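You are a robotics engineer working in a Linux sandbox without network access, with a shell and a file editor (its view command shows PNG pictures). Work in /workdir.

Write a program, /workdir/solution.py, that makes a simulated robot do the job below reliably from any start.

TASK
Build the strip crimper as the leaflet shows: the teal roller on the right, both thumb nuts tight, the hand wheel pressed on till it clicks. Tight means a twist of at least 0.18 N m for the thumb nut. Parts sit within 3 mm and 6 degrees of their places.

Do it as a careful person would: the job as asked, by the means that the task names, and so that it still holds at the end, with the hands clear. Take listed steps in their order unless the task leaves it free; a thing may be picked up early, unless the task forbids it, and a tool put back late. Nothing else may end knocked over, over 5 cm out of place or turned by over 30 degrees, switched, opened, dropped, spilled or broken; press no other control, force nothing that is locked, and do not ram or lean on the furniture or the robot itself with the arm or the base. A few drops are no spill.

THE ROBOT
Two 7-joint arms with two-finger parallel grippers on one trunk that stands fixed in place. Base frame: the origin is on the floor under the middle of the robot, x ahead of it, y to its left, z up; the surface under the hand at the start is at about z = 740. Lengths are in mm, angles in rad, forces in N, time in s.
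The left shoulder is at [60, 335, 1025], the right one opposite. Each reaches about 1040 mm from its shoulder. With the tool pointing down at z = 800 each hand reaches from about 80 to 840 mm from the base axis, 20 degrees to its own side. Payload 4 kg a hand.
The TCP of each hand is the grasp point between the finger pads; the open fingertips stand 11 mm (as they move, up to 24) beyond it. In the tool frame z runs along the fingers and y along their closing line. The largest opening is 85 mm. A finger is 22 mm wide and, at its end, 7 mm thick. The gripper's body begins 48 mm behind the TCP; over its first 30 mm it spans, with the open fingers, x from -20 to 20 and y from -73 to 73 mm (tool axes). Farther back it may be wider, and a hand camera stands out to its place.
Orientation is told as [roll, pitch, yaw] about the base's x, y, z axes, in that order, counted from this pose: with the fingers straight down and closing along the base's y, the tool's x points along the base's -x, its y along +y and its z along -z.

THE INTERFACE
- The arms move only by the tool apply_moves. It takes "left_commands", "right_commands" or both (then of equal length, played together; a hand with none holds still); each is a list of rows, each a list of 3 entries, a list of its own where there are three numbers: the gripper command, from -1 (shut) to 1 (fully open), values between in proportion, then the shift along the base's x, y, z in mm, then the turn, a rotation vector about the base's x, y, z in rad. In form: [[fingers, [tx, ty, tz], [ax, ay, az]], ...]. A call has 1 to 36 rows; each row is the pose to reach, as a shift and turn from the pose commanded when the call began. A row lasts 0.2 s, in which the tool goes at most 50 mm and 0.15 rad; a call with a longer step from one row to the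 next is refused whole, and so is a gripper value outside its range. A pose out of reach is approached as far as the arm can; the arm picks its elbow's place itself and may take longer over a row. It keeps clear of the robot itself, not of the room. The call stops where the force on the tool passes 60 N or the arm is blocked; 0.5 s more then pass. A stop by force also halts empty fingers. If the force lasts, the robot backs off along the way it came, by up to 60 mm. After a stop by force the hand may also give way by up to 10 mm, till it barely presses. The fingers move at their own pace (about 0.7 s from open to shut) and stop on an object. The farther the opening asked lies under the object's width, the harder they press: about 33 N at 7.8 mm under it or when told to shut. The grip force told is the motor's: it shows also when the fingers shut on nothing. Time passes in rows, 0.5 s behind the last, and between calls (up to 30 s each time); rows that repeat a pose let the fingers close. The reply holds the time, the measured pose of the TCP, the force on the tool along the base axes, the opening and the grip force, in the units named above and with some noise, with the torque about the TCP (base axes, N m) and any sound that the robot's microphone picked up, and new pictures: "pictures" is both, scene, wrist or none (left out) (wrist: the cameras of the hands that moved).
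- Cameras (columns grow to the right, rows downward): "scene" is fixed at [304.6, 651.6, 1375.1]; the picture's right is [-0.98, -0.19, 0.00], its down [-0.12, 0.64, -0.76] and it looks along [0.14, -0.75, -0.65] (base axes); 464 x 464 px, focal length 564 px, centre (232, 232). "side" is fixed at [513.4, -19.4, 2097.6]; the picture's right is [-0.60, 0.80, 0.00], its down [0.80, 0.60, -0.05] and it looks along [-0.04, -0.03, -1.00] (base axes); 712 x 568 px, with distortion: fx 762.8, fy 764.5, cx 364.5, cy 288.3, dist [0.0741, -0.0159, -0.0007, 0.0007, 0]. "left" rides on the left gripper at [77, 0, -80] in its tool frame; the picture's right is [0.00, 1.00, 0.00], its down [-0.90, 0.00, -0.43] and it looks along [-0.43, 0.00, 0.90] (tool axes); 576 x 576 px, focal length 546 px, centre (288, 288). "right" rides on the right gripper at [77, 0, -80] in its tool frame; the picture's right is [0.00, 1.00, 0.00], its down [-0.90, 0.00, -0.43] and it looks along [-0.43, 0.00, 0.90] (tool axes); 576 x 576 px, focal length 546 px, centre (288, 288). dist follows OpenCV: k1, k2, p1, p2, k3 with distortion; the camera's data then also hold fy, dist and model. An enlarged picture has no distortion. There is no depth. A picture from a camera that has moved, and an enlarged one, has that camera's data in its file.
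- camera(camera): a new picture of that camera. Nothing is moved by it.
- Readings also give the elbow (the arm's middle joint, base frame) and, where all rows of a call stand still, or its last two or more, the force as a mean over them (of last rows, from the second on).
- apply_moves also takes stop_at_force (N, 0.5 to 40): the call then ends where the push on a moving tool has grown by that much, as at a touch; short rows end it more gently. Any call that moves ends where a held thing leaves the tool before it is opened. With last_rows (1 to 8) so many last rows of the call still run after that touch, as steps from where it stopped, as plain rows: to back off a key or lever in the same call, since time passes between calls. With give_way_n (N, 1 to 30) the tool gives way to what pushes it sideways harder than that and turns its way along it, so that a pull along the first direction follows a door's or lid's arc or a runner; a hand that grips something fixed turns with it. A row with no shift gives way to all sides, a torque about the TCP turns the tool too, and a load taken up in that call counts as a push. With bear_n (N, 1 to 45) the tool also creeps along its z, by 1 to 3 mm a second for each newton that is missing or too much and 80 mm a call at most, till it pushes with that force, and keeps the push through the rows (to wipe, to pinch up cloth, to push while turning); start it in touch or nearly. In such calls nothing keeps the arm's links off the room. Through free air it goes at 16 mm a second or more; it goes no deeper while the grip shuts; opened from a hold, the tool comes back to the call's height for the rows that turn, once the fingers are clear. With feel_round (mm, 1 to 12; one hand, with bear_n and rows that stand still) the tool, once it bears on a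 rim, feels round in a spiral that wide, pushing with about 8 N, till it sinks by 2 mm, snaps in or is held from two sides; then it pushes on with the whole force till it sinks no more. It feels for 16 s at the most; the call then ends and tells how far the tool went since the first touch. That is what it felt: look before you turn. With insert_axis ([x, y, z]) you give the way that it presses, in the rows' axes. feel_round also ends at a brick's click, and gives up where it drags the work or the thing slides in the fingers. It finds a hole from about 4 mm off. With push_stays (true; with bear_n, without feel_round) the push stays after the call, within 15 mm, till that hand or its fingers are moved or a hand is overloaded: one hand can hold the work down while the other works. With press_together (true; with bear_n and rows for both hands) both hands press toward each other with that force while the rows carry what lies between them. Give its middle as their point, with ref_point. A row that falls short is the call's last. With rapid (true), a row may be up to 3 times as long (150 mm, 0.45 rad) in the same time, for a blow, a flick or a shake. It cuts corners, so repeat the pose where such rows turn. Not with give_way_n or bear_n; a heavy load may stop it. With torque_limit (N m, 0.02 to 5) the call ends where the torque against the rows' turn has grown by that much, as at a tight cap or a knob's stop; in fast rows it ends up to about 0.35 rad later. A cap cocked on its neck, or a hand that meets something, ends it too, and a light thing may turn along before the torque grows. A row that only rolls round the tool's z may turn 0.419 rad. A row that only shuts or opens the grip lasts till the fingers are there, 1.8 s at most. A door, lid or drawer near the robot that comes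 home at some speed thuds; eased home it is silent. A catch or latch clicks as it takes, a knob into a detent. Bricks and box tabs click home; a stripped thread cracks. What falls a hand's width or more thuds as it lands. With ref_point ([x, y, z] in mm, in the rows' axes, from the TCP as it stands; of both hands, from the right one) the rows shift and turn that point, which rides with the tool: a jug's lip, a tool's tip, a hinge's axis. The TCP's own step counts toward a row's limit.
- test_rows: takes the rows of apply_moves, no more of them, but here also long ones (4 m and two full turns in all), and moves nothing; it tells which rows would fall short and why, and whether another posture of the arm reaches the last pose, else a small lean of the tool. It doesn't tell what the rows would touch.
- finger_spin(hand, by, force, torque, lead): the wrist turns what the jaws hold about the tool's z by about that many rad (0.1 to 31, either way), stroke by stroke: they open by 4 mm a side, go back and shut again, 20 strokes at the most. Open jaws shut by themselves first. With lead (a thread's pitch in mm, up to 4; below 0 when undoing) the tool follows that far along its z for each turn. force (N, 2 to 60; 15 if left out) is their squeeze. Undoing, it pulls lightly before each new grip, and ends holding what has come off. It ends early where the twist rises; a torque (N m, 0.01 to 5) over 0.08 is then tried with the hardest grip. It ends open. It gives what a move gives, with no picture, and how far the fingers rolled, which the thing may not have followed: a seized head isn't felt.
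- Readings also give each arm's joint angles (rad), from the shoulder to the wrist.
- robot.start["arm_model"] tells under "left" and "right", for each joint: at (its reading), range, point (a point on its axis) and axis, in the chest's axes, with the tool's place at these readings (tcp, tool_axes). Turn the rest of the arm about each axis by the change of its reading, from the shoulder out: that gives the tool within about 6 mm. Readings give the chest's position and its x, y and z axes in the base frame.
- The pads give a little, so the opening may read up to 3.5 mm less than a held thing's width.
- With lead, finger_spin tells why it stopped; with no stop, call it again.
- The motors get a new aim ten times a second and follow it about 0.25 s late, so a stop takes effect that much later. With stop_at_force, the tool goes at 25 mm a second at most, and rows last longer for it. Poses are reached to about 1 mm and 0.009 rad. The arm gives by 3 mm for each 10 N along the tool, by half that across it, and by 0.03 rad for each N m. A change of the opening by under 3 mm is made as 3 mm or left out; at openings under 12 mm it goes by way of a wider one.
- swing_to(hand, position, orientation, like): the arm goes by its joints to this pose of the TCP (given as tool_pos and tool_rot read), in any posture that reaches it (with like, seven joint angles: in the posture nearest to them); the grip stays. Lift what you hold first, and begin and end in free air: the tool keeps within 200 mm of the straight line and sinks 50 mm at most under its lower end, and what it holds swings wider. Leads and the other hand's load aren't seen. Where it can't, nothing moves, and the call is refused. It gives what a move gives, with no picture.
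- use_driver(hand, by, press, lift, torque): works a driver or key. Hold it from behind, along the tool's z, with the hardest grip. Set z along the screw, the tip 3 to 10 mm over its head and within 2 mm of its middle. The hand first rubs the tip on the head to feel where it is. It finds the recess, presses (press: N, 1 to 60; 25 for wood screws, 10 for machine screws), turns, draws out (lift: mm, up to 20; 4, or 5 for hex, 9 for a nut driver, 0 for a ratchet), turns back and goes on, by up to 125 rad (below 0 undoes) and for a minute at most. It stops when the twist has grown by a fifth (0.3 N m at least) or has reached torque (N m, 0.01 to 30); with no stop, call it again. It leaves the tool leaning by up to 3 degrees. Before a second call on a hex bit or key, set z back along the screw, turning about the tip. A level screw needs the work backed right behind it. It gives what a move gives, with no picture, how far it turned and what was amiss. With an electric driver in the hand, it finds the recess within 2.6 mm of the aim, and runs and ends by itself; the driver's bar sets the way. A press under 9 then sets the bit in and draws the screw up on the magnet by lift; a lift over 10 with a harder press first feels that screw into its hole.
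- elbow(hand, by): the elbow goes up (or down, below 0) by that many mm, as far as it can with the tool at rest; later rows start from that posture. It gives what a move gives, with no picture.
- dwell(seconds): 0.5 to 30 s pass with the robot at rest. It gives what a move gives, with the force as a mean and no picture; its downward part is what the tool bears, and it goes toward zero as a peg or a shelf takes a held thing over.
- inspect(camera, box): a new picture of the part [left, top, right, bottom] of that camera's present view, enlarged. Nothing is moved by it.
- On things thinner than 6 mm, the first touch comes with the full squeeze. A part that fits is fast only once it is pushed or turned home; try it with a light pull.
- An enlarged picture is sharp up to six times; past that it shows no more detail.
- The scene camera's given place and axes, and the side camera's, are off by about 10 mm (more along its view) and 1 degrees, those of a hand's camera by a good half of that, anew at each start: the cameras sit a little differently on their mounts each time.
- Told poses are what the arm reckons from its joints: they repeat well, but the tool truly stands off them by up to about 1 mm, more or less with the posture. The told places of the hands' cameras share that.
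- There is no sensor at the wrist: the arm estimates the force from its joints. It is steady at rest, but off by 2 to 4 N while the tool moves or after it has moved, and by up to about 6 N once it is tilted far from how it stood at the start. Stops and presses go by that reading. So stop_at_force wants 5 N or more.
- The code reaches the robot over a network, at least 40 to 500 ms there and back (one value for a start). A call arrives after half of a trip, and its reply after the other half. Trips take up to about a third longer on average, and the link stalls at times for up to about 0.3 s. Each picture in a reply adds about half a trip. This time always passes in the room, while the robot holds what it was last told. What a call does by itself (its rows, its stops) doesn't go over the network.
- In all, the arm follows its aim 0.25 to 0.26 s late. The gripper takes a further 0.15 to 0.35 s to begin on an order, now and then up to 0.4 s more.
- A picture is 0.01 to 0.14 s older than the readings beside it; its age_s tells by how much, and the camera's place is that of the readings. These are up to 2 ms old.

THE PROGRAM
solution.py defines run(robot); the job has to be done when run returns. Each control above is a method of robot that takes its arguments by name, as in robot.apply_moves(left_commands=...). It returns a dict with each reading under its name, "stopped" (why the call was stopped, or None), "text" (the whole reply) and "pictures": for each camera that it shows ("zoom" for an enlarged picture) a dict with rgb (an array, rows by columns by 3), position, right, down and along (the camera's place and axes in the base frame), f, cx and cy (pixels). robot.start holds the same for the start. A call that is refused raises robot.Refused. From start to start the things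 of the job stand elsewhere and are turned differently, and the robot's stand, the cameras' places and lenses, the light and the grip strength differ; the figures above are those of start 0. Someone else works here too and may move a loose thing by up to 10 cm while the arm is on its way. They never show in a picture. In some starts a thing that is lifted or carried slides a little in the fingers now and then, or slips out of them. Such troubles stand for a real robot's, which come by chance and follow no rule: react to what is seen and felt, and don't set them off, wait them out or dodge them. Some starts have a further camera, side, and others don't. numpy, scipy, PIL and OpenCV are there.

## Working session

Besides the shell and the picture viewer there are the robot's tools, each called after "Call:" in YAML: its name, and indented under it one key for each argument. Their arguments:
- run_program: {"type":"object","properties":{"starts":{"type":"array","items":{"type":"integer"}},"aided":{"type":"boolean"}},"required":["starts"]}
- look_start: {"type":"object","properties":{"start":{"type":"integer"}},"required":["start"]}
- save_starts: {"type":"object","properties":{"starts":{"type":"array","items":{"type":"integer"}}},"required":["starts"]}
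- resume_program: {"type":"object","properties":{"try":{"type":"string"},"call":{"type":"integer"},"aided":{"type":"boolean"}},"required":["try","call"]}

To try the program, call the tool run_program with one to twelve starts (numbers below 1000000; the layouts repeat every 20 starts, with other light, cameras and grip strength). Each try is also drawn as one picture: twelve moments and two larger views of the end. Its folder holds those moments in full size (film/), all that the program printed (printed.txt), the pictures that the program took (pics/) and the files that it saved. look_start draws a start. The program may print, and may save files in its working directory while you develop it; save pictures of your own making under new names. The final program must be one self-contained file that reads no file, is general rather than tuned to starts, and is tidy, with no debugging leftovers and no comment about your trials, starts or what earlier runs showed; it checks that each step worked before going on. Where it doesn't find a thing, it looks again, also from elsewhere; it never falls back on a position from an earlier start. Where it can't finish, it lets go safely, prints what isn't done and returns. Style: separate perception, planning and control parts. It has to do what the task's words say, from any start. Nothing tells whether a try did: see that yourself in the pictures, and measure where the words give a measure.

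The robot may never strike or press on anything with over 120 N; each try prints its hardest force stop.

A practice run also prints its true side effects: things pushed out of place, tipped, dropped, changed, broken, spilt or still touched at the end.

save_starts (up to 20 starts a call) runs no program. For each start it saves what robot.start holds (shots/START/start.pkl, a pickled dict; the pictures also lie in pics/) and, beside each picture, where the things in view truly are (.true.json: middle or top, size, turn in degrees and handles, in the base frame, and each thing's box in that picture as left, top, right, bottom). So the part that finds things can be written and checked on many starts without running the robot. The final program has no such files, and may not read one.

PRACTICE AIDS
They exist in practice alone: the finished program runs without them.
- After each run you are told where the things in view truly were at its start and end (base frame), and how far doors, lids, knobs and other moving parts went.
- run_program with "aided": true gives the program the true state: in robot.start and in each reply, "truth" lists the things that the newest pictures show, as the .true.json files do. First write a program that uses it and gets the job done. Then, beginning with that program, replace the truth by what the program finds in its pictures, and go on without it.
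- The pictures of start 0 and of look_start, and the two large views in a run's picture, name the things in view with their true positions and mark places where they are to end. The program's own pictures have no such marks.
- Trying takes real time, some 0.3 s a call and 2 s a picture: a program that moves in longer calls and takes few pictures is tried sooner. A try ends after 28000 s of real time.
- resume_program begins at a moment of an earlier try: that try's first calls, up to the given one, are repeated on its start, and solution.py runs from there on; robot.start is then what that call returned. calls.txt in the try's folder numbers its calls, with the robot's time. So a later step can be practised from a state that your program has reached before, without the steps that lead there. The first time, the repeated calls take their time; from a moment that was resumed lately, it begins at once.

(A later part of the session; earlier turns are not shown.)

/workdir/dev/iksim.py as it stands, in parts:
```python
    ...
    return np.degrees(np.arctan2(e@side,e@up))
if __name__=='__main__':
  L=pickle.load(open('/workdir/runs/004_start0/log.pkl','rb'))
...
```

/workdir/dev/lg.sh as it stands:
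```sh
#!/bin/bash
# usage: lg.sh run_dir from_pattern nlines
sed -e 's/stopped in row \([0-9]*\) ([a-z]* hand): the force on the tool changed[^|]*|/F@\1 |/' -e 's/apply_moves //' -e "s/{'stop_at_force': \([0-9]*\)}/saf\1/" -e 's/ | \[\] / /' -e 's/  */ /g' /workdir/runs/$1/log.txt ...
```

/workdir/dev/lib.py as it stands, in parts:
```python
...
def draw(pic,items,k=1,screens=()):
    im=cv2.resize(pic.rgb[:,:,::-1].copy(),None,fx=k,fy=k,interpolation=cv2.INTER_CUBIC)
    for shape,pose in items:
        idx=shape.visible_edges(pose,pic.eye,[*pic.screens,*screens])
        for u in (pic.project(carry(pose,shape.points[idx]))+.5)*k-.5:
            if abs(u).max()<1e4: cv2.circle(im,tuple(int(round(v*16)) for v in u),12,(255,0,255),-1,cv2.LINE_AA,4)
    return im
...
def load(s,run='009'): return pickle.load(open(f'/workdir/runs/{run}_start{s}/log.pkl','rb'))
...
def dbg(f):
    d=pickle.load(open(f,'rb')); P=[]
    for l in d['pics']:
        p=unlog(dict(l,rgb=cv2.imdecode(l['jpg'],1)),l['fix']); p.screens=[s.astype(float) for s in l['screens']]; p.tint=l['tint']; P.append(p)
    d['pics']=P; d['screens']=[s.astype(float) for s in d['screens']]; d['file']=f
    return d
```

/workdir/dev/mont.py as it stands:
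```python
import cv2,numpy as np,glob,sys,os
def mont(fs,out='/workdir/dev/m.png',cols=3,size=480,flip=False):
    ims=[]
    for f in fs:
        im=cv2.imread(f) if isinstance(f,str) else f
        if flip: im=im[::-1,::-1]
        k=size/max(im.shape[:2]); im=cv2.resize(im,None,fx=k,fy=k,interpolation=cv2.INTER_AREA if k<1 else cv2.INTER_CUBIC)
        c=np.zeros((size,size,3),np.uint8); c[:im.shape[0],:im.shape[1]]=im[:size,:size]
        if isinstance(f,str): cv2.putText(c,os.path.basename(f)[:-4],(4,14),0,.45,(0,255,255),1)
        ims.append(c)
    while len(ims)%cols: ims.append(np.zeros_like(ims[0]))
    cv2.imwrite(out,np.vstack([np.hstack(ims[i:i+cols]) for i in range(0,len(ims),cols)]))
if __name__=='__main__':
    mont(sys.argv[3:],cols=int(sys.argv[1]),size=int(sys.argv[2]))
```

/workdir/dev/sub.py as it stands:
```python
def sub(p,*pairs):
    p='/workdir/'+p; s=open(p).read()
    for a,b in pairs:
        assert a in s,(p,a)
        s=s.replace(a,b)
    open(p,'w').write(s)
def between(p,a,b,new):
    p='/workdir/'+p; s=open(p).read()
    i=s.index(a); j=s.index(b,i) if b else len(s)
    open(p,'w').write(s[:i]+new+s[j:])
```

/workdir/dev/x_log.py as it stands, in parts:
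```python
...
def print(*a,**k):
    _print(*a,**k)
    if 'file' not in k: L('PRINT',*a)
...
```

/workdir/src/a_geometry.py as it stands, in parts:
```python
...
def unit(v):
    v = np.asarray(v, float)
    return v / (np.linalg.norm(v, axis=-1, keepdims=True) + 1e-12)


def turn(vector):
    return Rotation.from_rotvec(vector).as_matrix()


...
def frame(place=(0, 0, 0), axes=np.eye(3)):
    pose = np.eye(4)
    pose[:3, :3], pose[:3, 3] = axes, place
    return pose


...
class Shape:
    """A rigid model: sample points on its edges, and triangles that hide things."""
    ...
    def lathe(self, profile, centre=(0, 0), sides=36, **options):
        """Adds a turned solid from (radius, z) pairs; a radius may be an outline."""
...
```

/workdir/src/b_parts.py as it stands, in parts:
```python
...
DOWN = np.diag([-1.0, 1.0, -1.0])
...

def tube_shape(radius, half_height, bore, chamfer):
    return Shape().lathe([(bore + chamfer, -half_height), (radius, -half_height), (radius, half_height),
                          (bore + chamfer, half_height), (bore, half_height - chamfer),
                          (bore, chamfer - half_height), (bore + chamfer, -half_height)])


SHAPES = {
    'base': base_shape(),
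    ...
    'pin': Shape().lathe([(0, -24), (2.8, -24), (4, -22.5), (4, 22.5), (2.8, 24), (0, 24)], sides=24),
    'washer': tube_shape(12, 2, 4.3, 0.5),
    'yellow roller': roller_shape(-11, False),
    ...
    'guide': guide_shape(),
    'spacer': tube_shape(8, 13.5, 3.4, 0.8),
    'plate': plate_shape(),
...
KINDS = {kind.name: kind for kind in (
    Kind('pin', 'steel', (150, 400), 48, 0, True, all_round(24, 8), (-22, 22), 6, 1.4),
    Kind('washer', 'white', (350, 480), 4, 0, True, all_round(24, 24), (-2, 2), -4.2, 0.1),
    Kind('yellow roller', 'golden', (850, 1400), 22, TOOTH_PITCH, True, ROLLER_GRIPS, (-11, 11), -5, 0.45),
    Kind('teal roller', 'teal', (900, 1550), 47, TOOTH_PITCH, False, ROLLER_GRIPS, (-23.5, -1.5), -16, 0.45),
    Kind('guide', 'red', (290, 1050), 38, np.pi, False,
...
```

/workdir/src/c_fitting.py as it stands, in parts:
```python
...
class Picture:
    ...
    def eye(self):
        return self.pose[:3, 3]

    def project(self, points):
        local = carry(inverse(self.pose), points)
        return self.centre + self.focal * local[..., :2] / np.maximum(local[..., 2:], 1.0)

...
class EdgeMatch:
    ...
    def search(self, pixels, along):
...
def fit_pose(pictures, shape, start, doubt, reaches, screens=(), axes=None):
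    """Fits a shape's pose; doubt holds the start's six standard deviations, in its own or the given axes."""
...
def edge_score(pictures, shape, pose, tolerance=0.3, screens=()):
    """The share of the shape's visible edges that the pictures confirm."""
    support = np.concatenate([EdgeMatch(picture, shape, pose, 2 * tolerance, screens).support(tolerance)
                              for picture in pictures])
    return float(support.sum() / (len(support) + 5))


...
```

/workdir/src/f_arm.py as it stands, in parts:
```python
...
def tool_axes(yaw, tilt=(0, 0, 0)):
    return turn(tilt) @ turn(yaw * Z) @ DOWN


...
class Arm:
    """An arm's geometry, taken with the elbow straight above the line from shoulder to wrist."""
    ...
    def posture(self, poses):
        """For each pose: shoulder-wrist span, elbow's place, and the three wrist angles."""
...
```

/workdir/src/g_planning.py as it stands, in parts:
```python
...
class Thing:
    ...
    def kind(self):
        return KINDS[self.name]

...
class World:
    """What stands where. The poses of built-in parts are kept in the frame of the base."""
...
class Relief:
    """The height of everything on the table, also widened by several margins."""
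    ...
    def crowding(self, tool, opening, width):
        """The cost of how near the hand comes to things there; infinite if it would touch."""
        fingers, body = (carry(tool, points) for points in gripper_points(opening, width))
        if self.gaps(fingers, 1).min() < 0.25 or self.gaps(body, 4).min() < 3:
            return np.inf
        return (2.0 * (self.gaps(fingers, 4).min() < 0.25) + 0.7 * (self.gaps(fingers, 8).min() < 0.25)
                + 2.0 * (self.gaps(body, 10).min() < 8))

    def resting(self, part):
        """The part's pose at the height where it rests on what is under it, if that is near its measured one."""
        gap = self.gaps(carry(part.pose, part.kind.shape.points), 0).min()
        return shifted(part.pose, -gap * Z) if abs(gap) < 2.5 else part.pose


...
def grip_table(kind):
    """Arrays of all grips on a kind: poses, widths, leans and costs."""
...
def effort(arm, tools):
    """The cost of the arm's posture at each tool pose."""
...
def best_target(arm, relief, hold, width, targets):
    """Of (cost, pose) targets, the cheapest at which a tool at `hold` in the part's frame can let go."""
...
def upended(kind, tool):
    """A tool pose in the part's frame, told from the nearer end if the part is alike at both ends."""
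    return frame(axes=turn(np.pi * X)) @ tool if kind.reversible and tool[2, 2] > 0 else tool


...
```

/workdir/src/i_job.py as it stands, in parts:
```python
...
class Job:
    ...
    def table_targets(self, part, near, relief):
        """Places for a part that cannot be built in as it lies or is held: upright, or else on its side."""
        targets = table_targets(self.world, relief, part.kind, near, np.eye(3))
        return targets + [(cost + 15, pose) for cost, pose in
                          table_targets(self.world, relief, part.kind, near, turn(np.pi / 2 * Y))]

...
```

```bash
cd /workdir; grep -h heard runs/011*/log.txt | cut -c1-200; for a in "0 right.washer 12" "3 right.washer 22" "4 hand.wheel 8" "7 left.thumb 22" "8 right.spacer 8"; do set -- $a; echo "--- $1"; dev/lg.sh 011_start$1 "===== $2" $3 230; done; grep slabs runs/011_start6/log.txt
```

```text
--- 0
[177 314s] ===== right washer
[177 314s] pick left washer [507.77 194.76 757.61] cost 3.9 open 37 yaw,tilt (1.57, array([ 0., -0., 0.]))
[180 319s] d039 confirm washer 0.82 [-0.15 -0.05 0. 0.01 -0. -0.3 ]
[182 323s] d040 confirm washer 0.78 [-0.08 0.12 0.05 0. -0.01 -0.26]
[184 328s] take True 24.1 24.0
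[186 332s] d041 held washer 0.62 [-0.82 0.01 19.8 ] d [-0.21 0.01 -0.12 0. -0. -0. ] 0s
[186 332s] PRINT right washer: there is no place to set the washer down
[186 332s] RECOVER
[215 374s] slabs [('roller board', 0.72, [440.0, 233.0], -94), ('frame board', 0.53, [449.0, -280.0], -90), ('base', 0.77, [444.0, 3.0], -101)]
[215 374s] ===== right washer
[215 374s] PRINT right washer: there is no place to set the washer down
--- 3
[181 301s] ===== right washer
[181 301s] pick left washer [486.43 154.95 757.73] cost 3.9 open 37 yaw,tilt (1.57, array([ 0., -0., 0.]))
[185 309s] d039 confirm washer 0.81 [-0.04 0.03 0.01 0.02 -0. 0.38]
[187 313s] d040 confirm washer 0.79 [ 0.05 -0.03 -0.02 0.01 -0.01 0.26]
[189 318s] take True 23.6 24.0
[191 321s] d041 held washer 0.65 [ 0.23 0.03 19.96] d [-0.22 0.03 -0.12 0. -0.03 -0. ] 0s
[191 321s] PRINT right washer: there is no place to set the washer down
[191 321s] RECOVER
[195 328s] elbow {'hand': 'left', 'by': 200} | | ['left hand out of reach, approached as far as the arm can: row 1'] F [1.1, 0.4, -0.9] T [0.2, 0.16, 0.0] P [355.9, 96.0, 1059.7] w 23.6
[221 361s] slabs [('roller board', 0.73, [423.0, 200.0], -100), ('frame board', 0.54, [452.0, -318.0], -83), ('base', 0.74, [486.0, -64.0], -94)]
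[221 361s] ===== right washer
[226 382s] d042 held washer 0.62 [ 0.15 0.03 19.87] d [-0.08 -0. -0.08 0. -0.02 0. ] 0s
[227 382s] d043 base 0.83 [487.23 -63.47 763.5 ] d [ 1.13 0.1 -0.03 -0.08 -0.07 0.15]
[228 385s] feel True off home [ 2.08 0.49 39.77 0.26 0.34 -0.15] F [ 0.6 1. -0.5]
[230 386s] d044 held washer 0.65 [ 0.15 0. 19.87] d [ 0. -0.03 0. 0. -0.03 0. ] 0s
[231 386s] d045 base 0.82 [487.25 -63.49 763.43] d [ 0.02 -0.02 -0.07 -0.02 -0.06 0.02]
[234 399s] saf6 | F@18 F [1.0, 0.8, 0.5] T [0.03, 0.29, 0.19] P [485.4, -80.1, 788.2] w 23.6
[234 399s] feel False off home [ 0.3 -0.11 2.87 -0.09 -0.02 -0. ] F [1. 0.8 0.5]
[238 404s] d046 built washer 0.82 d [-0.18 -0.06 0.8 0.06 -0.08 -0.26]
[238 404s] ===== yellow roller
[238 404s] pick left yellow roller [404.16 274.8 758.48] cost 1.9 open 49 yaw,tilt (2.98, array([-0., 0., 0.]))
[242 413s] d047 confirm yellow roller 0.78 [-0.46 0.06 0.08 -0.02 -0.01 -0.05]
[244 416s] d048 confirm yellow roller 0.78 [ 0.08 -0.04 0.13 -0.01 -0. -0. ]
--- 4
[452 1107s] ===== hand wheel
[452 1107s] pick right wheel [ 402.4 -287.31 758.84] cost 1.9 open 52 yaw,tilt (-2.96, array([ 0., -0., 0.]))
[459 1121s] d119 confirm wheel 0.88 [ 0.15 0.25 0.11 -0. 0.07 -0.14]
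[461 1124s] d120 confirm wheel 0.78 [ 0.11 0.11 -0.04 0.03 0.03 0.01]
[462 1127s] PRINT hand wheel: the fingers met something beside the wheel
[462 1127s] RECOVER
[470 1141s] elbow {'hand': 'right', 'by': 200} | | ['right hand out of reach, approached as far as the arm can: row 1'] F [0.1, 1.3, 4.2] T [-0.22, -0.18, 0.2] P [370.5, -126.0, 1022.9] w 85.3
[487 1162s] elbow {'hand': 'left', 'by': 200} | | ['left hand out of reach, approached as far as the arm can: row 1'] F [-2.0, -1.5, -0.3] T [0.22, -0.17, -0.18] P [356.1, 94.3, 1059.8] w 85.3
[498 1173s] slabs [('roller board', 0.76, [461.0, 279.0], -78), ('frame board', 0.58, [448.0, -230.0], -90), ('base', 0.59, [475.0, 15.0], -96)]
--- 7
[375 640s] ===== left thumb nut
[375 640s] pick right nut [ 432.5 -322.69 749.54] cost 12.1 open 39 yaw,tilt (-2.96, array([-0.15, -0.1 , 0. ]))
[381 650s] d103 confirm nut 0.79 [ 0.04 0.39 0.01 0.01 -0.02 1.62]
[383 653s] d104 confirm nut 0.74 [-0.05 -0.14 0.09 -0. -0.06 -0.15]
[385 658s] take True 25.9 26
[387 662s] d105 held nut 0.75 [ 2.06 0.07 24.34] d [-0.3 0.07 -0.13 0.06 0.21 -0.16] 0s
[387 662s] set_down [ 450. -140. 746.5] 0.0
[391 666s] d106 held nut 0.76 [ 2.01 0.09 24.38] d [-0.05 0.02 0.05 0.05 0.01 -0.13] 0s
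[393 675s] saf5 | F@15 F [-1.2, -2.3, 0.3] T [0.44, -0.05, -0.01] P [462.2, -140.3, 767.8] w 25.9
[401 686s] d107 part nut 0.80 [ 450.33 -139.53 745.66] tilt 0.6 0s
[401 686s] pick right nut [ 450.33 -139.53 745.66] cost 0.4 open 39 yaw,tilt (-2.62, array([ 0., -0., 0.]))
[404 691s] d108 confirm nut 0.75 [-0.06 -0.45 0.02 -0.01 0.01 -0.12]
[406 694s] d109 confirm nut 0.40 [-0. -0. 0.02 -0.01 0.01 -0.11]
[408 699s] take False 0.0 26
[408 699s] PRINT left thumb nut: the fingers missed the nut
[408 699s] RECOVER
[417 715s] elbow {'hand': 'right', 'by': 200} | | ['right hand out of reach, approached as far as the arm can: row 1'] F [0.7, -2.4, -0.5] T [0.35, 0.24, -0.11] P [355.5, -93.7, 1059.6] w 85.0
[443 744s] slabs [('roller board', 0.78, [549.0, 230.0], -90), ('frame board', 0.69, [550.0, -282.0], -90), ('base', 0.57, [568.0, -19.0], -65)]
[448 756s] d110 part nut 0.83 [ 391.7 -240.76 746.26] tilt 0.8 0s
[448 756s] ===== left thumb nut
[448 756s] pick right nut [ 391.7 -240.76 746.26] cost 2.2 open 39 yaw,tilt (-2.88, array([ 0., -0., 0.]))
[453 765s] d111 confirm nut 0.79 [ 0.25 -0.13 0. -0.01 0.02 0.44]
[455 768s] d112 confirm nut 0.72 [-0.09 -0.06 0.07 -0.01 -0.01 0.81]
--- 8
[341 576s] ===== right spacer
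[341 576s] pick right spacer [ 577.29 -361.66 747.03] cost 20.0 open 29 yaw,tilt (-3.12, array([-0., 0., 0.]))
[346 584s] d087 confirm spacer 0.52 [-0.54 0.57 -0.02 -0. 0.02 0.35]
[348 588s] d088 confirm spacer 0.48 [-0.09 -0.08 -0.02 0.01 -0.03 -0.05]
[350 593s] take True 15.5 16.0
[352 596s] d089 held spacer 0.50 [-6.72 -0.04 20.84] d [-0.03 -0.04 0.13 0. 0.01 0.05] 0s
[352 596s] set_down [ 600. -360. 748.] 90.0
[354 598s] d090 held spacer 0.69 [-0.65 0.62 17.73] d [ 6.07 0.66 -3.11 0. -31.92 -0.04] 0s
[356 605s] saf5 | F@5 F [1.5, 1.2, 0.3] T [-0.28, 0.0, 0.14] P [591.3, -359.8, 774.1] w 15.5
[42 55s] slabs [('roller board', 0.37, [447.0, -431.0], -90), ('frame board', 0.29, [439.0, 83.0], -93), ('base', 0.77, [484.0, -178.0], -86)]
```

```bash
cd /workdir/runs; ../dev/lg.sh 011_start8 "===== right spacer" 30 230 | tail -22; python ../dev/mont.py 2 800 011_start7/d109*.jpg 011_start7/d107*.jpg 011_start8/d088*.jpg 011_start8/d090*.jpg; python - <<'E'
import cv2,numpy as np
im=cv2.imread('/workdir/dev/m.png'); cv2.imwrite('/workdir/dev/m.png',np.vstack([im[:400],im[800:]]))
E
```

```text
[341 576s] pick right spacer [ 577.29 -361.66 747.03] cost 20.0 open 29 yaw,tilt (-3.12, array([-0., 0., 0.]))
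[346 584s] d087 confirm spacer 0.52 [-0.54 0.57 -0.02 -0. 0.02 0.35]
[348 588s] d088 confirm spacer 0.48 [-0.09 -0.08 -0.02 0.01 -0.03 -0.05]
[350 593s] take True 15.5 16.0
[352 596s] d089 held spacer 0.50 [-6.72 -0.04 20.84] d [-0.03 -0.04 0.13 0. 0.01 0.05] 0s
[352 596s] set_down [ 600. -360. 748.] 90.0
[354 598s] d090 held spacer 0.69 [-0.65 0.62 17.73] d [ 6.07 0.66 -3.11 0. -31.92 -0.04] 0s
[356 605s] saf5 | F@5 F [1.5, 1.2, 0.3] T [-0.28, 0.0, 0.14] P [591.3, -359.8, 774.1] w 15.5
[364 616s] d091 part spacer 0.55 [ 598.13 -359.17 747.97] tilt 89.3 1s
[364 616s] pick right spacer [ 598.13 -359.17 747.97] cost 19.7 open 29 yaw,tilt (-3.14, array([-0., 0., 0.]))
[367 621s] d092 confirm spacer 0.53 [ 0.21 0.1 -0.04 -0. 0.01 0.5 ]
[369 625s] d093 confirm spacer 0.52 [-0.02 0. -0.08 -0. -0.03 -0.08]
[371 630s] take True 15.5 16.0
[373 633s] d094 held spacer 0.74 [ 4.88 0.03 16.35] d [ 5.08 0.03 -4.67 0.08 -30.01 0.44] 0s
[373 633s] PRINT right spacer: there is no place to set the spacer down
[373 633s] RECOVER
[378 642s] elbow {'hand': 'right', 'by': 200} | | ['right hand out of reach, approached as far as the arm can: row 1'] F [0.5, -1.2, 0.4] T [0.45, 0.01, 0.09] P [420.3, -128.4, 1014.5] w 15.5
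[396 668s] elbow {'hand': 'left', 'by': 200} | | ['left hand out of reach, approached as far as the arm can: row 1'] F [-1.1, -0.6, 0.5] T [0.19, -0.35, -0.04] P [356.1, 95.2, 1060.1] w 85.1
[407 679s] slabs [('roller board', 0.71, [441.0, 228.0], -90), ('frame board', 0.52, [451.0, -280.0], -90), ('base', 0.59, [462.0, -10.0], -68)]
[416 698s] d095 part plate 0.90 [ 515.43 -280.3 762.4 ] tilt 0.1 1s
[416 698s] ===== right spacer
[416 698s] PRINT right spacer: there is no place to set the spacer down
```

View /workdir/dev/m.png

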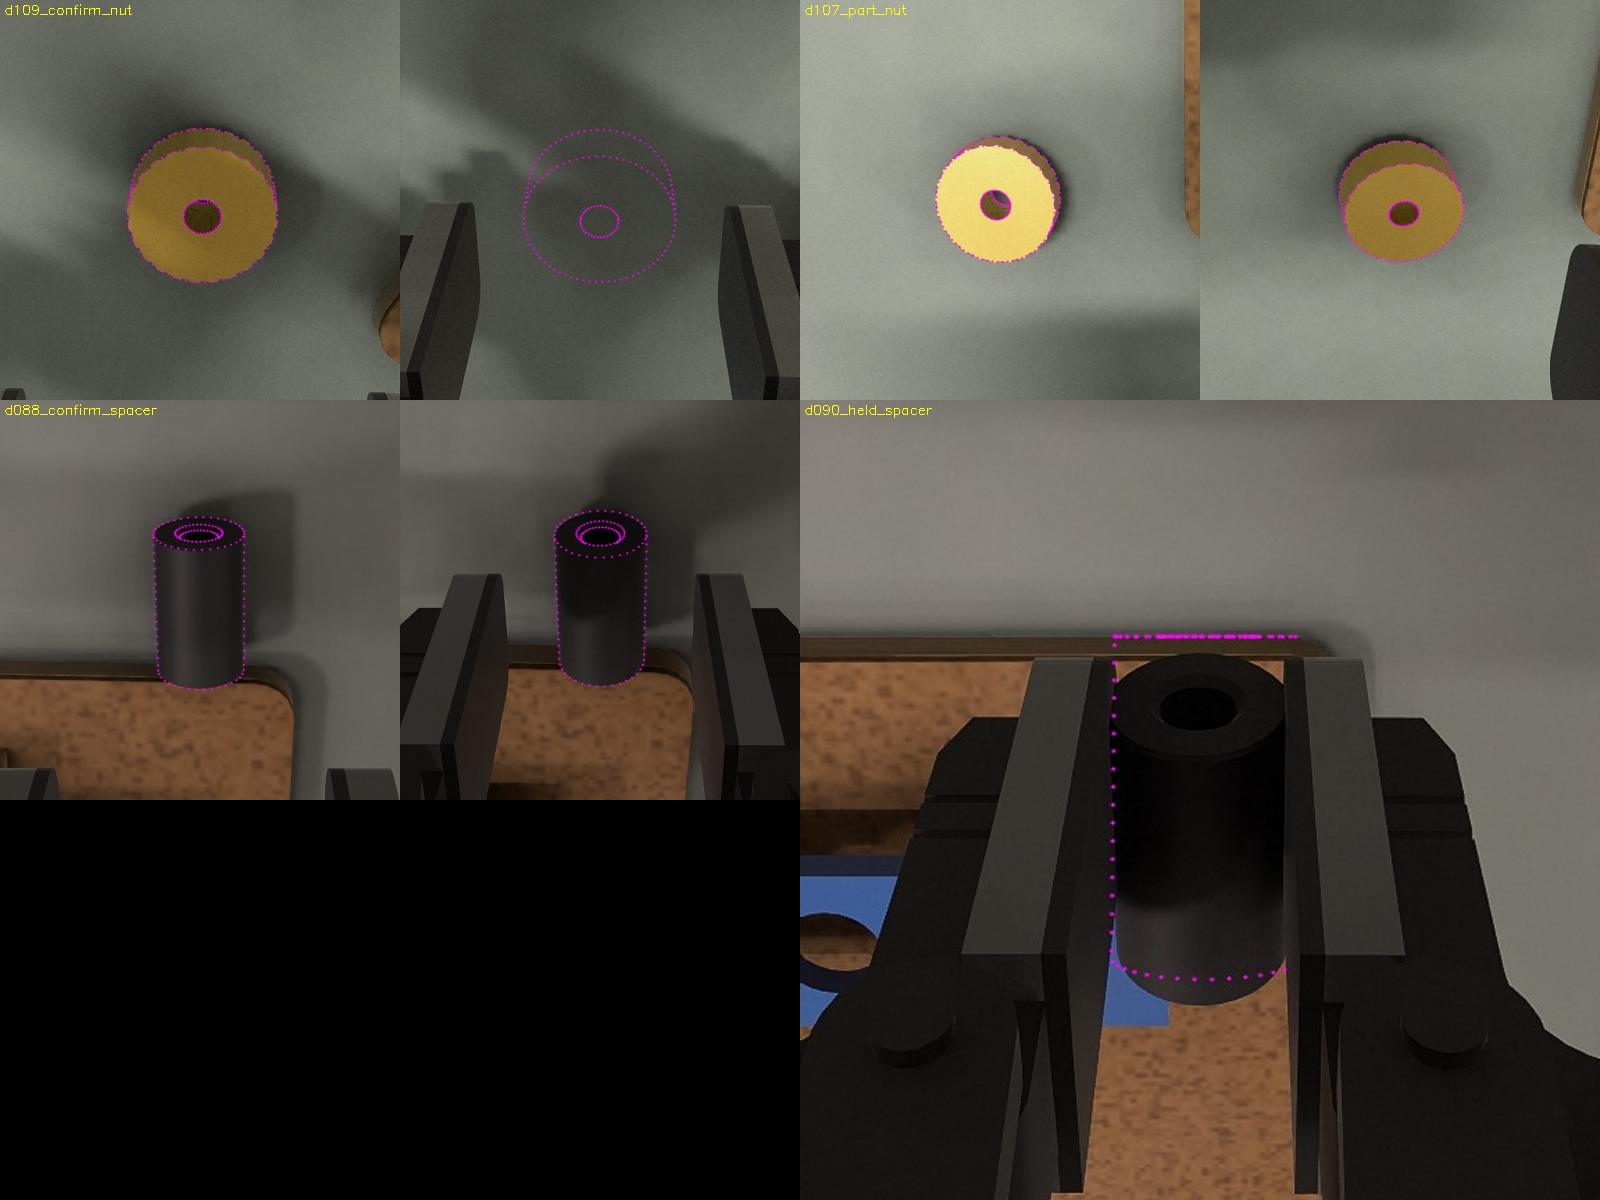

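```bash
cd /workdir/dev; cat >> lib.py <<'E'
def state(f):
    st=pickle.load(open(f,'rb')); w=World(); w.fixtures=st['fixtures']; w.loose=[Thing(*p) for p in st['loose']]; w.built={k:Thing(*p) for k,p in st['built'].items()}; w.bare_table=st['bare']
    arms=[Arm(st['start']['arm_model'][s],np.array([0,0,1025])) for s in('left','right')]
    return st,w,arms
E
cat > t9.py <<'E'
from lib import *
st,w,arms=state('/workdir/runs/011_start8/state_341.pkl')
part=[p for p in w.loose if p.name=='spacer'][0]; rel=Relief(w,part); print(part.pose,w.fixtures['leaflet'][:3,3])
T=table_targets(w,rel,part.kind,part.place,np.eye(3)); print([t[1][:2,3].tolist() for t in T[::16]])
poses,widths,leans,costs=grip_table(part.kind); poses=np.vstack([poses,frame(axes=turn(np.pi*X))@poses]); leans=np.tile(leans,2); costs=np.tile(costs,2)
tools=rel.resting(part)@poses; e=effort(arms[1],tools); ok=np.flatnonzero(np.isfinite(e)&(abs(tools[:,2,1])<.1))
print(len(ok), (np.isfinite(e)&(abs(tools[:,2,1])<.45)).sum())
seen={}
for i in ok:
    c=rel.crowding(tools[i],29,16); key=(round(leans[i],2),*tools[i][:3,2].round(1),*tools[i][:3,0].round(1))
    b=best_target(arms[1],rel,upended(part.kind,poses[i]),16,T)[0] if np.isfinite(c) else np.nan
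    seen.setdefault(key,[]).append((round(costs[i]+e[i],1),c,round(b,1)))
for k,v in seen.items():
    if k[0]<1.0: print(np.array(k),min(v,key=lambda x:np.nan_to_num(sum(x),nan=1e9)))
for tilt in(.6,.79,.96):
  for az in(0,np.pi/2,np.pi,-np.pi/2):
    P=np.array([frame((500,-200,775),turn(az*Z)@turn(-tilt*Y)@turn(y*Z)@DOWN) for y in(0,np.pi)])
    print(tilt,round(az,1),[np.round(v,2) for i,v in enumerate(arms[1].posture(P)) if i!=1],effort(arms[1],P))
E
python t9.py; sed -n 1,12p ../runs/011_start4/log.txt >/dev/null; python - <<'E'
import sys; sys.path.insert(0,'/workdir/dev')
from lib import *
st,w,arms=state('/workdir/runs/011_start4/state_452.pkl')
for z in(780,800,830,900): print(z,arms[1].posture(frame((402,-287,z),tool_axes(-2.96))[None]))
print(st['hands'][1]['reply']['text'])
E
```

```text
[[  -0.       0.024   -1.     577.292]
 [  -0.      -1.      -0.024 -361.656]
 [  -1.       0.       0.     747.029]
 [   0.       0.       0.       1.   ]] [624.373 -22.977 740.365]
[[600.0, -360.0], [610.0, -290.0], [670.0, -370.0], [680.0, -300.0], [740.0, -360.0], [750.0, -290.0], [580.0, -140.0], [500.0, -140.0]]
69 275
[ 0.96 -0.6  -0.   -0.8   0.8   0.   -0.6 ] (np.float64(11.3), inf, nan)
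0.6 0 [array([299.1, 299.1]), array([-2.61, -2.61]), array([0.53, 0.53]), array([-0.07,  3.07])] [inf inf]
0.6 1.6 [array([443.3, 443.3]), array([0.95, 0.95]), array([0.77, 0.77]), array([ 0.68, -2.47])] [0.889 1.923]
0.6 3.1 [array([630.94, 630.94]), array([0.12, 0.12]), array([1.54, 1.54]), array([ 0.17, -2.97])] [0.764   inf]
0.6 -1.6 [array([539.47, 539.47]), array([-0.54, -0.54]), array([1.12, 1.12]), array([-0.61,  2.53])] [0.874 2.246]
0.79 0 [array([261.61, 261.61]), array([-2.67, -2.67]), array([0.95, 0.95]), array([ 0.12, -3.03])] [inf inf]
0.79 1.6 [array([450.69, 450.69]), array([1.06, 1.06]), array([0.92, 0.92]), array([ 0.48, -2.66])] [1.368 3.688]
0.79 3.1 [array([675.8, 675.8]), array([0.15, 0.15]), array([1.83, 1.83]), array([ 0.18, -2.96])] [3.304   inf]
0.79 -1.6 [array([567.47, 567.47]), array([-0.61, -0.61]), array([1.31, 1.31]), array([-0.54,  2.6 ])] [1.384 3.225]
0.96 0 [array([242.62, 242.62]), array([-2.63, -2.63]), array([1.32, 1.32]), array([ 0.25, -2.89])] [inf inf]
0.96 1.6 [array([462.8, 462.8]), array([1.12, 1.12]), array([1.08, 1.08]), array([ 0.36, -2.78])] [1.934 5.336]
0.96 3.1 [array([711.77, 711.77]), array([0.18, 0.18]), array([2.12, 2.12]), array([ 0.21, -2.93])] [inf inf]
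0.96 -1.6 [array([592.7, 592.7]), array([-0.67, -0.67]), array([1.48, 1.48]), array([-0.51,  2.63])] [1.97  4.079]
780 (array([352.143]), array([[ 283.063, -303.758, 1379.965]]), array([0.]), array([0.392]), array([-0.042]))
800 (array([356.35]), array([[ 264.263, -306.407, 1391.367]]), array([0.]), array([0.458]), array([-0.042]))
830 (array([364.63]), array([[ 236.639, -310.299, 1405.789]]), array([0.]), array([0.56]), array([-0.042]))
900 (array([392.282]), array([[ 178.483, -318.493, 1428.236]]), array([0.]), array([0.801]), array([-0.042]))
t: 649.4
left_tool_pos: [381.4, 379.3, 1059.7]
left_tool_rot: [-0.002, 0.0, 0.599]
left_wrist_force: [-0.9, -1.1, -0.4]
left_mean force: [-0.92, -1.17, -0.77]
left_torque: [0.23, -0.11, -0.07]
left_opening: 59.5
left_finger_force: 0.0
left_joint angles: [0.077, 0.04, 0.248, 1.775, -0.012, 1.326, 2.716]
left_elbow: [79.0, 334.0, 1445.1]
right_tool_pos: [381.2, -383.3, 1054.9]
right_tool_rot: [-0.002, 0.0, -0.588]
right_wrist_force: [0.3, -0.4, 2.2]
right_mean force: [0.64, -0.21, 2.78]
right_torque: [-0.06, 0.14, 0.09]
right_opening: 60.1
right_finger_force: 0.0
right_joint angles: [-0.55, 0.068, -0.41, 1.766, 0.03, 1.312, 2.686]
right_elbow: [78.9, -349.1, 1444.8]
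right joints allow a turn about the tool's z of: [5.76, -0.349]
chest position: [-0.0, 0.1, 1024.8]
chest axes: [[1.0, 0.0, 0.0], [0.0, 1.0, 0.0], [0.0, 0.0, 1.0]]
```

```bash
cd /workdir/runs; python - <<'E'
import re,glob,numpy as np,collections
S=collections.defaultdict(list)
for f in sorted(glob.glob('01[01]*/log.txt')):
    for l in open(f):
        m=re.search(r'(d\d+) held ([a-z ]+) ([\d.]+) \[.*?\] d \[(.*?)\]',l)
        if m:
            d=np.array(m[4].split(),float)
            if abs(d[:3]).max()>.9 or abs(d[3:]).max()>1.2 or float(m[3])<.55: print(f[:12],m[1],m[2],m[3],d)
        m=re.search(r'(held|confirm|built|part) ([a-z ]+) ([\d.]+)',l)
        if m: S[m[1],m[2]].append(float(m[3]))
for t in('part','confirm','held','built'): print(t,{k[1]:(min(v),float(np.median(v).round(2))) for k,v in S.items() if k[0]==t})
E
grep -h "feel_round" 011*/log.txt | wc -l; grep -B3 "feel_round" 011*/log.txt | grep "off home" | cut -c1-140; grep -h "finger_spin" 011_start[47]/log.txt | cut -c1-260
```

```text
010_start2/l d017 pin 0.76 [ 1.07 -0.07 -0.74  0.21  0.44  0.02]
010_start2/l d049 yellow roller 0.83 [-0.58 -0.02  1.01  0.21  0.18  0.07]
010_start2/l d076 guide 0.65 [-0.48  0.24  1.35  0.13  0.54  0.64]
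011_start3/l d073 guide 0.54 [-0.16 -0.11 -0.13 -0.   -0.17 -0.1 ]
011_start3/l d074 guide 0.50 [ 0.04  0.01  0.04  0.   -0.08 -0.07]
011_start3/l d076 guide 0.53 [-0.01  0.06  0.07  0.02 -0.1  -0.18]
011_start3/l d081 spacer 0.39 [-2.16  0.12  2.42 -0.2   1.58  0.08]
011_start3/l d082 spacer 0.50 [ 0.02 -0.01 -0.04 -0.03  0.08  0.01]
011_start3/l d084 spacer 0.46 [ 0.01  0.02 -0.01 -0.03 -0.    0.  ]
011_start3/l d089 spacer 0.33 [-0.44  0.   -0.33  0.02  0.14  0.12]
011_start3/l d095 spacer 0.54 [-2.09  0.16  2.8  -0.13  2.02  0.05]
011_start4/l d081 spacer 0.34 [-0.08 -0.11  0.16  0.03 -0.32  0.  ]
011_start4/l d082 spacer 0.33 [-0.06 -0.11  0.11  0.04 -0.26  0.  ]
011_start4/l d084 spacer 0.35 [-0.06 -0.1   0.15  0.02 -0.26  0.  ]
011_start4/l d089 spacer 0.28 [-0.05 -0.09  0.1   0.04 -0.19  0.  ]
011_start4/l d090 spacer 0.43 [-1.96 -0.05  3.   -0.11  1.6  -0.02]
011_start4/l d092 spacer 0.44 [ 0.03 -0.01 -0.03 -0.03  0.01  0.  ]
011_start7/l d076 guide 0.54 [0.05 0.04 0.01 0.08 0.14 0.08]
011_start7/l d081 spacer 0.43 [-2.08  0.09  2.59 -0.01  1.65  0.02]
011_start7/l d082 spacer 0.50 [ 0.05 -0.01 -0.06 -0.01  0.    0.  ]
011_start7/l d084 spacer 0.51 [ 0.02 -0.   -0.02 -0.01 -0.04  0.  ]
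011_start7/l d089 spacer 0.32 [-0.46  0.09 -0.21 -0.01 -0.09 -0.  ]
011_start7/l d090 spacer 0.51 [-2.18  0.05  2.13  0.07  1.56 -0.  ]
011_start8/l d065 guide 0.49 [-0.23  0.14  0.1   0.07 -0.26 -0.04]
011_start8/l d066 guide 0.47 [-0.03 -0.02  0.04  0.02 -0.07  0.2 ]
011_start8/l d068 guide 0.46 [ 0.07 -0.04  0.12  0.04 -0.02  0.17]
011_start8/l d076 guide 0.54 [ 0.09  0.06 -0.05 -0.03  0.17 -0.08]
011_start8/l d081 spacer 0.36 [ 0.26 -0.02  0.21  0.   -0.05  0.  ]
011_start8/l d082 spacer 0.43 [ 0.25 -0.03  0.22  0.   -0.03  0.  ]
011_start8/l d084 spacer 0.43 [-0.03 -0.01  0.05  0.02 -0.02  0.  ]
011_start8/l d089 spacer 0.50 [-0.03 -0.04  0.13  0.    0.01  0.05]
011_start8/l d090 spacer 0.69 [  6.07   0.66  -3.11   0.   -31.92  -0.04]
011_start8/l d094 spacer 0.74 [ 5.080e+00  3.000e-02 -4.670e+00  8.000e-02 -3.001e+01  4.400e-01]
part {'teal roller': (0.69, 0.72), 'plate': (0.46, 0.9), 'guide': (0.62, 0.66), 'wheel': (0.61, 0.88), 'yellow roller': (0.67, 0.79), 'nut': (0.36, 0.77), 'washer': (0.71, 0.79), 'spacer': (0.52, 0.68), 'pin': (0.67, 0.77)}
confirm {'pin': (0.69, 0.78), 'washer': (0.66, 0.81), 'yellow roller': (0.75, 0.8), 'teal roller': (0.71, 0.77), 'guide': (0.58, 0.68), 'spacer': (0.48, 0.58), 'plate': (0.77, 0.84), 'nut': (0.4, 0.76), 'wheel': (0.78, 0.8)}
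held {'pin': (0.65, 0.75), 'washer': (0.59, 0.65), 'yellow roller': (0.7, 0.8), 'teal roller': (0.65, 0.76), 'guide': (0.46, 0.61), 'spacer': (0.28, 0.45), 'plate': (0.69, 0.75), 'nut': (0.63, 0.75), 'wheel': (0.77, 0.79)}
built {'pin': (0.78, 0.84), 'washer': (0.76, 0.82), 'yellow roller': (0.78, 0.81), 'teal roller': (0.73, 0.75), 'guide': (0.49, 0.56), 'spacer': (0.53, 0.57), 'plate': (0.84, 0.84), 'nut': (0.72, 0.78), 'wheel': (0.82, 0.82)}
7
011_start3/log.txt-[370 657s] feel False off home [-0.19 -0.09 42.2  -0.13  0.15  0.08] F [0.3 0.6 1.5]
011_start3/log.txt-[431 769s] feel False off home [-0.1  -0.58 41.71 -0.01  0.42 -0.  ] F [ 1.9 -0.9  2. ]
011_start3/log.txt-[455 814s] feel False off home [-0.26  0.56  5.5   0.17  0.    0.3 ] F [0.8 0.2 2.4]
011_start4/log.txt-[354 578s] feel False off home [-0.66  0.36 42.94  0.13 -0.13  0.38] F [ 1.2 -0.9  3.5]
011_start4/log.txt-[378 620s] feel False off home [ 0.16  0.06  3.73  0.5  -0.07 -0.35] F [0.2 0.1 1.8]
011_start7/log.txt-[321 544s] feel False off home [ 0.02  0.   42.67  0.03  0.02 -0.24] F [ 0.  -1.9  1.4]
011_start7/log.txt-[347 589s] feel False off home [-0.33  0.17 42.52 -0.34 -0.07 -0.26] F [-0.3 -2.7  0.9]
[408 747s]     finger_spin {'hand': 'left', 'by': 31, 'force': 15, 'torque': 0.3, 'lead': 1.0} |  | ['fingers rolled: 16.057', 'strokes: 6'] F [-1.8, -2.7, -0.5] T [0.38, -0.14, -0.14] P [482.1, 73.0, 829.8] w 38.0
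[409 807s]     finger_spin {'hand': 'left', 'by': 31, 'force': 15, 'torque': 0.3, 'lead': 1.0} |  | ['fingers rolled: 12.566', 'strokes: 5'] F [-1.7, -1.6, -2.3] T [0.26, -0.14, -0.05] P [482.5, 73.2, 829.2] w 38.0
[410 863s]     finger_spin {'hand': 'left', 'by': 31, 'force': 15, 'torque': 0.3, 'lead': 1.0} | the twist at the wrist rose to the torque asked for | ['fingers rolled: 9.233', 'strokes: 5'] F [-0.3, -2.0, -1.4] T [0.21, 0.01, -0.1] P [482.6, 72.8, 827.9] w 37
[446 980s]     finger_spin {'hand': 'left', 'by': 31, 'force': 15, 'torque': 0.3, 'lead': 1.0} |  | ['fingers rolled: 15.882', 'strokes: 6'] F [-1.3, -0.3, -0.4] T [-0.03, -0.15, -0.04] P [469.8, -42.3, 829.2] w 38.0
[447 1052s]     finger_spin {'hand': 'left', 'by': 31, 'force': 15, 'torque': 0.3, 'lead': 1.0} |  | ['fingers rolled: 15.533', 'strokes: 6'] F [-2.6, 0.3, -0.9] T [-0.21, -0.33, -0.06] P [469.9, -43.0, 828.4] w 37.7
[448 1103s]     finger_spin {'hand': 'left', 'by': 31, 'force': 15, 'torque': 0.3, 'lead': 1.0} | the twist at the wrist rose to the torque asked for | ['fingers rolled: 6.493', 'strokes: 5'] F [-1.5, -2.3, -1.2] T [0.32, -0.09, -0.04] P [469.8, -41.6, 828.1] 
[469 853s]     finger_spin {'hand': 'right', 'by': 31, 'force': 15, 'torque': 0.3, 'lead': 1.0} |  | ['fingers rolled: 15.882', 'strokes: 6'] F [0.5, -1.4, -0.7] T [0.21, -0.07, 0.1] P [544.3, 35.0, 829.1] w 38.1
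[470 926s]     finger_spin {'hand': 'right', 'by': 31, 'force': 15, 'torque': 0.3, 'lead': 1.0} |  | ['fingers rolled: 15.708', 'strokes: 6'] F [2.3, -2.2, -0.3] T [0.22, 0.35, -0.07] P [543.9, 35.2, 829.1] w 38.1
[471 975s]     finger_spin {'hand': 'right', 'by': 31, 'force': 15, 'torque': 0.3, 'lead': 1.0} | the twist at the wrist rose to the torque asked for | ['fingers rolled: 6.51', 'strokes: 5'] F [1.8, -0.9, 0.6] T [0.27, 0.15, -0.02] P [543.7, 34.6, 828.3] w 38.
```

```bash
cd /workdir/dev; cat > v2.py <<'E'
from lib import *
ims=[]
for f in sys.argv[1:]:
    d=dbg(glob.glob('/workdir/runs/'+f+'*.pkl')[0]); p=d['pics'][-1]; k=KINDS[d['kind']]
    c=p.project(d['pose'][:3,3]).astype(int); r=150
    p.rgb=(255*(p.rgb/255.)**.5).astype(np.uint8)
    im=draw(p,[(k.shape,d['pose'])],k=2); c=np.clip(c,r,576-r)
    ims.append(im[2*(c[1]-r):2*(c[1]+r),2*(c[0]-r):2*(c[0]+r)])
mont(ims,cols=3,size=600)
E
python v2.py 011_start3/d089 011_start3/d095 011_start4/d082 011_start8/d066 011_start0/d041 011_start7/d084
```

```text
(no output)
```

View /workdir/dev/m.png

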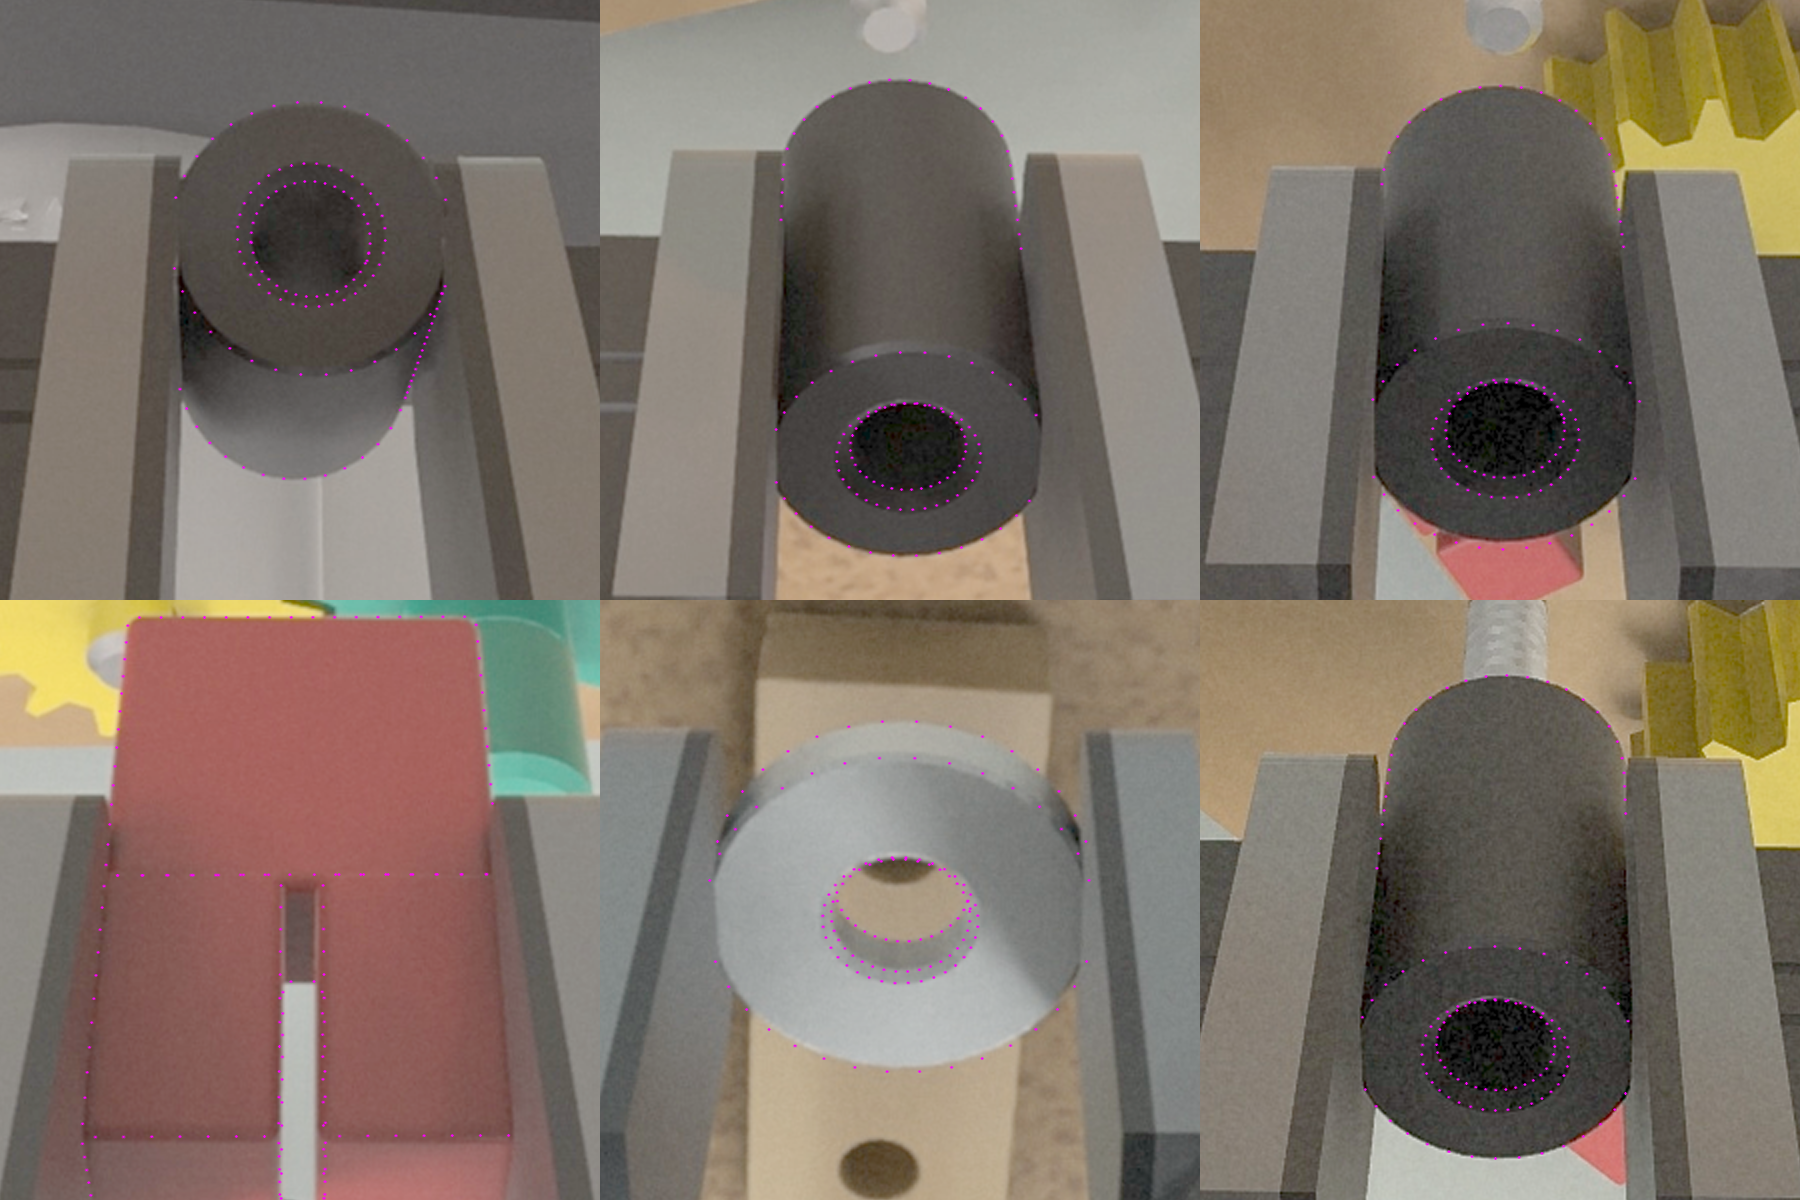

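```bash
cd /workdir/dev; python - <<'E'
from sub import *
between('src/b_parts.py','def tube_shape','SHAPES =','''def tube_shape(radius, half_height, bore, outer_chamfer, inner_chamfer):
    upper = [(radius, half_height - outer_chamfer), (radius - outer_chamfer, half_height),
             (bore + inner_chamfer, half_height), (bore, half_height - inner_chamfer)]
    lower = [(r, -z) for r, z in upper[::-1]]
    return Shape().lathe([*lower, *upper, lower[0]])


''')
sub('src/b_parts.py',("tube_shape(12, 2, 4.3, 0.5)","tube_shape(12, 2, 4.3, 0.4, 0.5)"),("tube_shape(8, 13.5, 3.4, 0.8)","tube_shape(8, 13.5, 3.4, 0.5, 0.8)"))
E
cat > t10.py <<'E'
from lib import *
import re
def firsts(kind):
    out=[]
    for run in sorted(glob.glob('/workdir/runs/01[0-9]_start*')):
        prev='';st=None
        for f in sorted(glob.glob(run+'/d*.pkl')):
            if 'held_'+kind.replace(' ','-') in f:
                if 'confirm' in prev: st=dbg(f)['start']
                d=dbg(f); d['start']=st
                if abs(st[2,2])>.9: out.append(d)
            prev=f
    return out
def test(D,shape,tag):
    R=[]
    for d in D:
        p=d['pics'][0]; s=p.tool@d['start']; Q=s
        for i in range(2): Q=fit_pose([p],shape,Q,[3,.5,3,.005,.01,.01],[1.2,.7,.4,.3],axes=p.tool[:3,:3])
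        R.append([edge_score([p],shape,Q,.15),(Q-s)[:3,3]@unit(s[:3,3]-p.eye)])
    R=np.array(R); print(tag,len(R),'share %.3f along %.2f sd %.2f'%(R[:,0].mean(),np.median(R[:,1]),R[:,1].std()),flush=True)
if __name__=='__main__':
  D=firsts('spacer')
  for a in((8,13.5,3.4,.5,.8),(8,13.5,3.4,.6,.8),(8,13.5,3.4,.4,.8),(8,13.5,3.3,.5,.8),(8,13.5,3.3,.5,1),(8,13.5,3.4,.5,.6),(8,13.5,3.5,.5,.8),(8,13.35,3.4,.5,.8),(8,13.25,3.3,.5,.9)): test(D,tube_shape(*a),a)
  D=firsts('washer')[:30]
  for a in((12,2,4.3,.4,.5),(12,2,4.3,.5,.5),(12,2,4.3,.3,.5),(12,2,4.3,.4,.3),(12,2,4.3,.4,.8),(12,2,4.4,.4,.5),(12,2,4.3,.5,.01)): test(D,tube_shape(*a),a)
  D=firsts('pin')[:30]
  for r,c in((2.8,1.5),(2.9,1.5),(2.8,1.2),(2.7,1.5),(3,1)): test(D,Shape().lathe([(0,-24),(r,-24),(4,c-24),(4,24-c),(r,24),(0,24)],sides=24),(r,c))
  for k in('yellow roller','teal roller','guide','plate','nut','wheel'): test(firsts(k)[:20],KINDS[k].shape,k)
E
python t10.py
```

```text
(8, 13.5, 3.4, 0.5, 0.8) 21 share 0.422 along -0.43 sd 0.38
(8, 13.5, 3.4, 0.6, 0.8) 21 share 0.389 along -0.94 sd 0.39
(8, 13.5, 3.4, 0.4, 0.8) 21 share 0.440 along 0.15 sd 0.40
(8, 13.5, 3.3, 0.5, 0.8) 21 share 0.427 along -0.68 sd 0.37
(8, 13.5, 3.3, 0.5, 1) 21 share 0.394 along -0.46 sd 0.39
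(8, 13.5, 3.4, 0.5, 0.6) 21 share 0.401 along -0.66 sd 0.39
(8, 13.5, 3.5, 0.5, 0.8) 21 share 0.371 along -0.46 sd 0.37
(8, 13.35, 3.4, 0.5, 0.8) 21 share 0.414 along -1.05 sd 0.38
(8, 13.25, 3.3, 0.5, 0.9) 21 share 0.413 along -1.50 sd 0.40
(12, 2, 4.3, 0.4, 0.5) 30 share 0.593 along -0.63 sd 0.59
(12, 2, 4.3, 0.5, 0.5) 30 share 0.595 along -1.10 sd 0.58
(12, 2, 4.3, 0.3, 0.5) 30 share 0.556 along -0.11 sd 0.58
(12, 2, 4.3, 0.4, 0.3) 30 share 0.457 along -0.38 sd 0.65
(12, 2, 4.3, 0.4, 0.8) 30 share 0.549 along -0.09 sd 0.53
(12, 2, 4.4, 0.4, 0.5) 30 share 0.627 along -0.33 sd 0.54
(12, 2, 4.3, 0.5, 0.01) 30 share 0.356 along -0.89 sd 0.95
(2.8, 1.5) 30 share 0.687 along -1.17 sd 0.68
(2.9, 1.5) 30 share 0.698 along 0.15 sd 0.68
(2.8, 1.2) 30 share 0.620 along -0.56 sd 0.72
(2.7, 1.5) 30 share 0.574 along -1.04 sd 0.73
(3, 1) 30 share 0.539 along 1.24 sd 0.80
yellow roller 15 share 0.715 along 0.23 sd 0.47
teal roller 15 share 0.683 along 0.15 sd 0.20
guide 20 share 0.507 along 0.76 sd 0.34
plate 9 share 0.638 along 0.49 sd 0.32
nut 17 share 0.571 along 0.86 sd 0.52
wheel 3 share 0.669 along -0.25 sd 0.07
```

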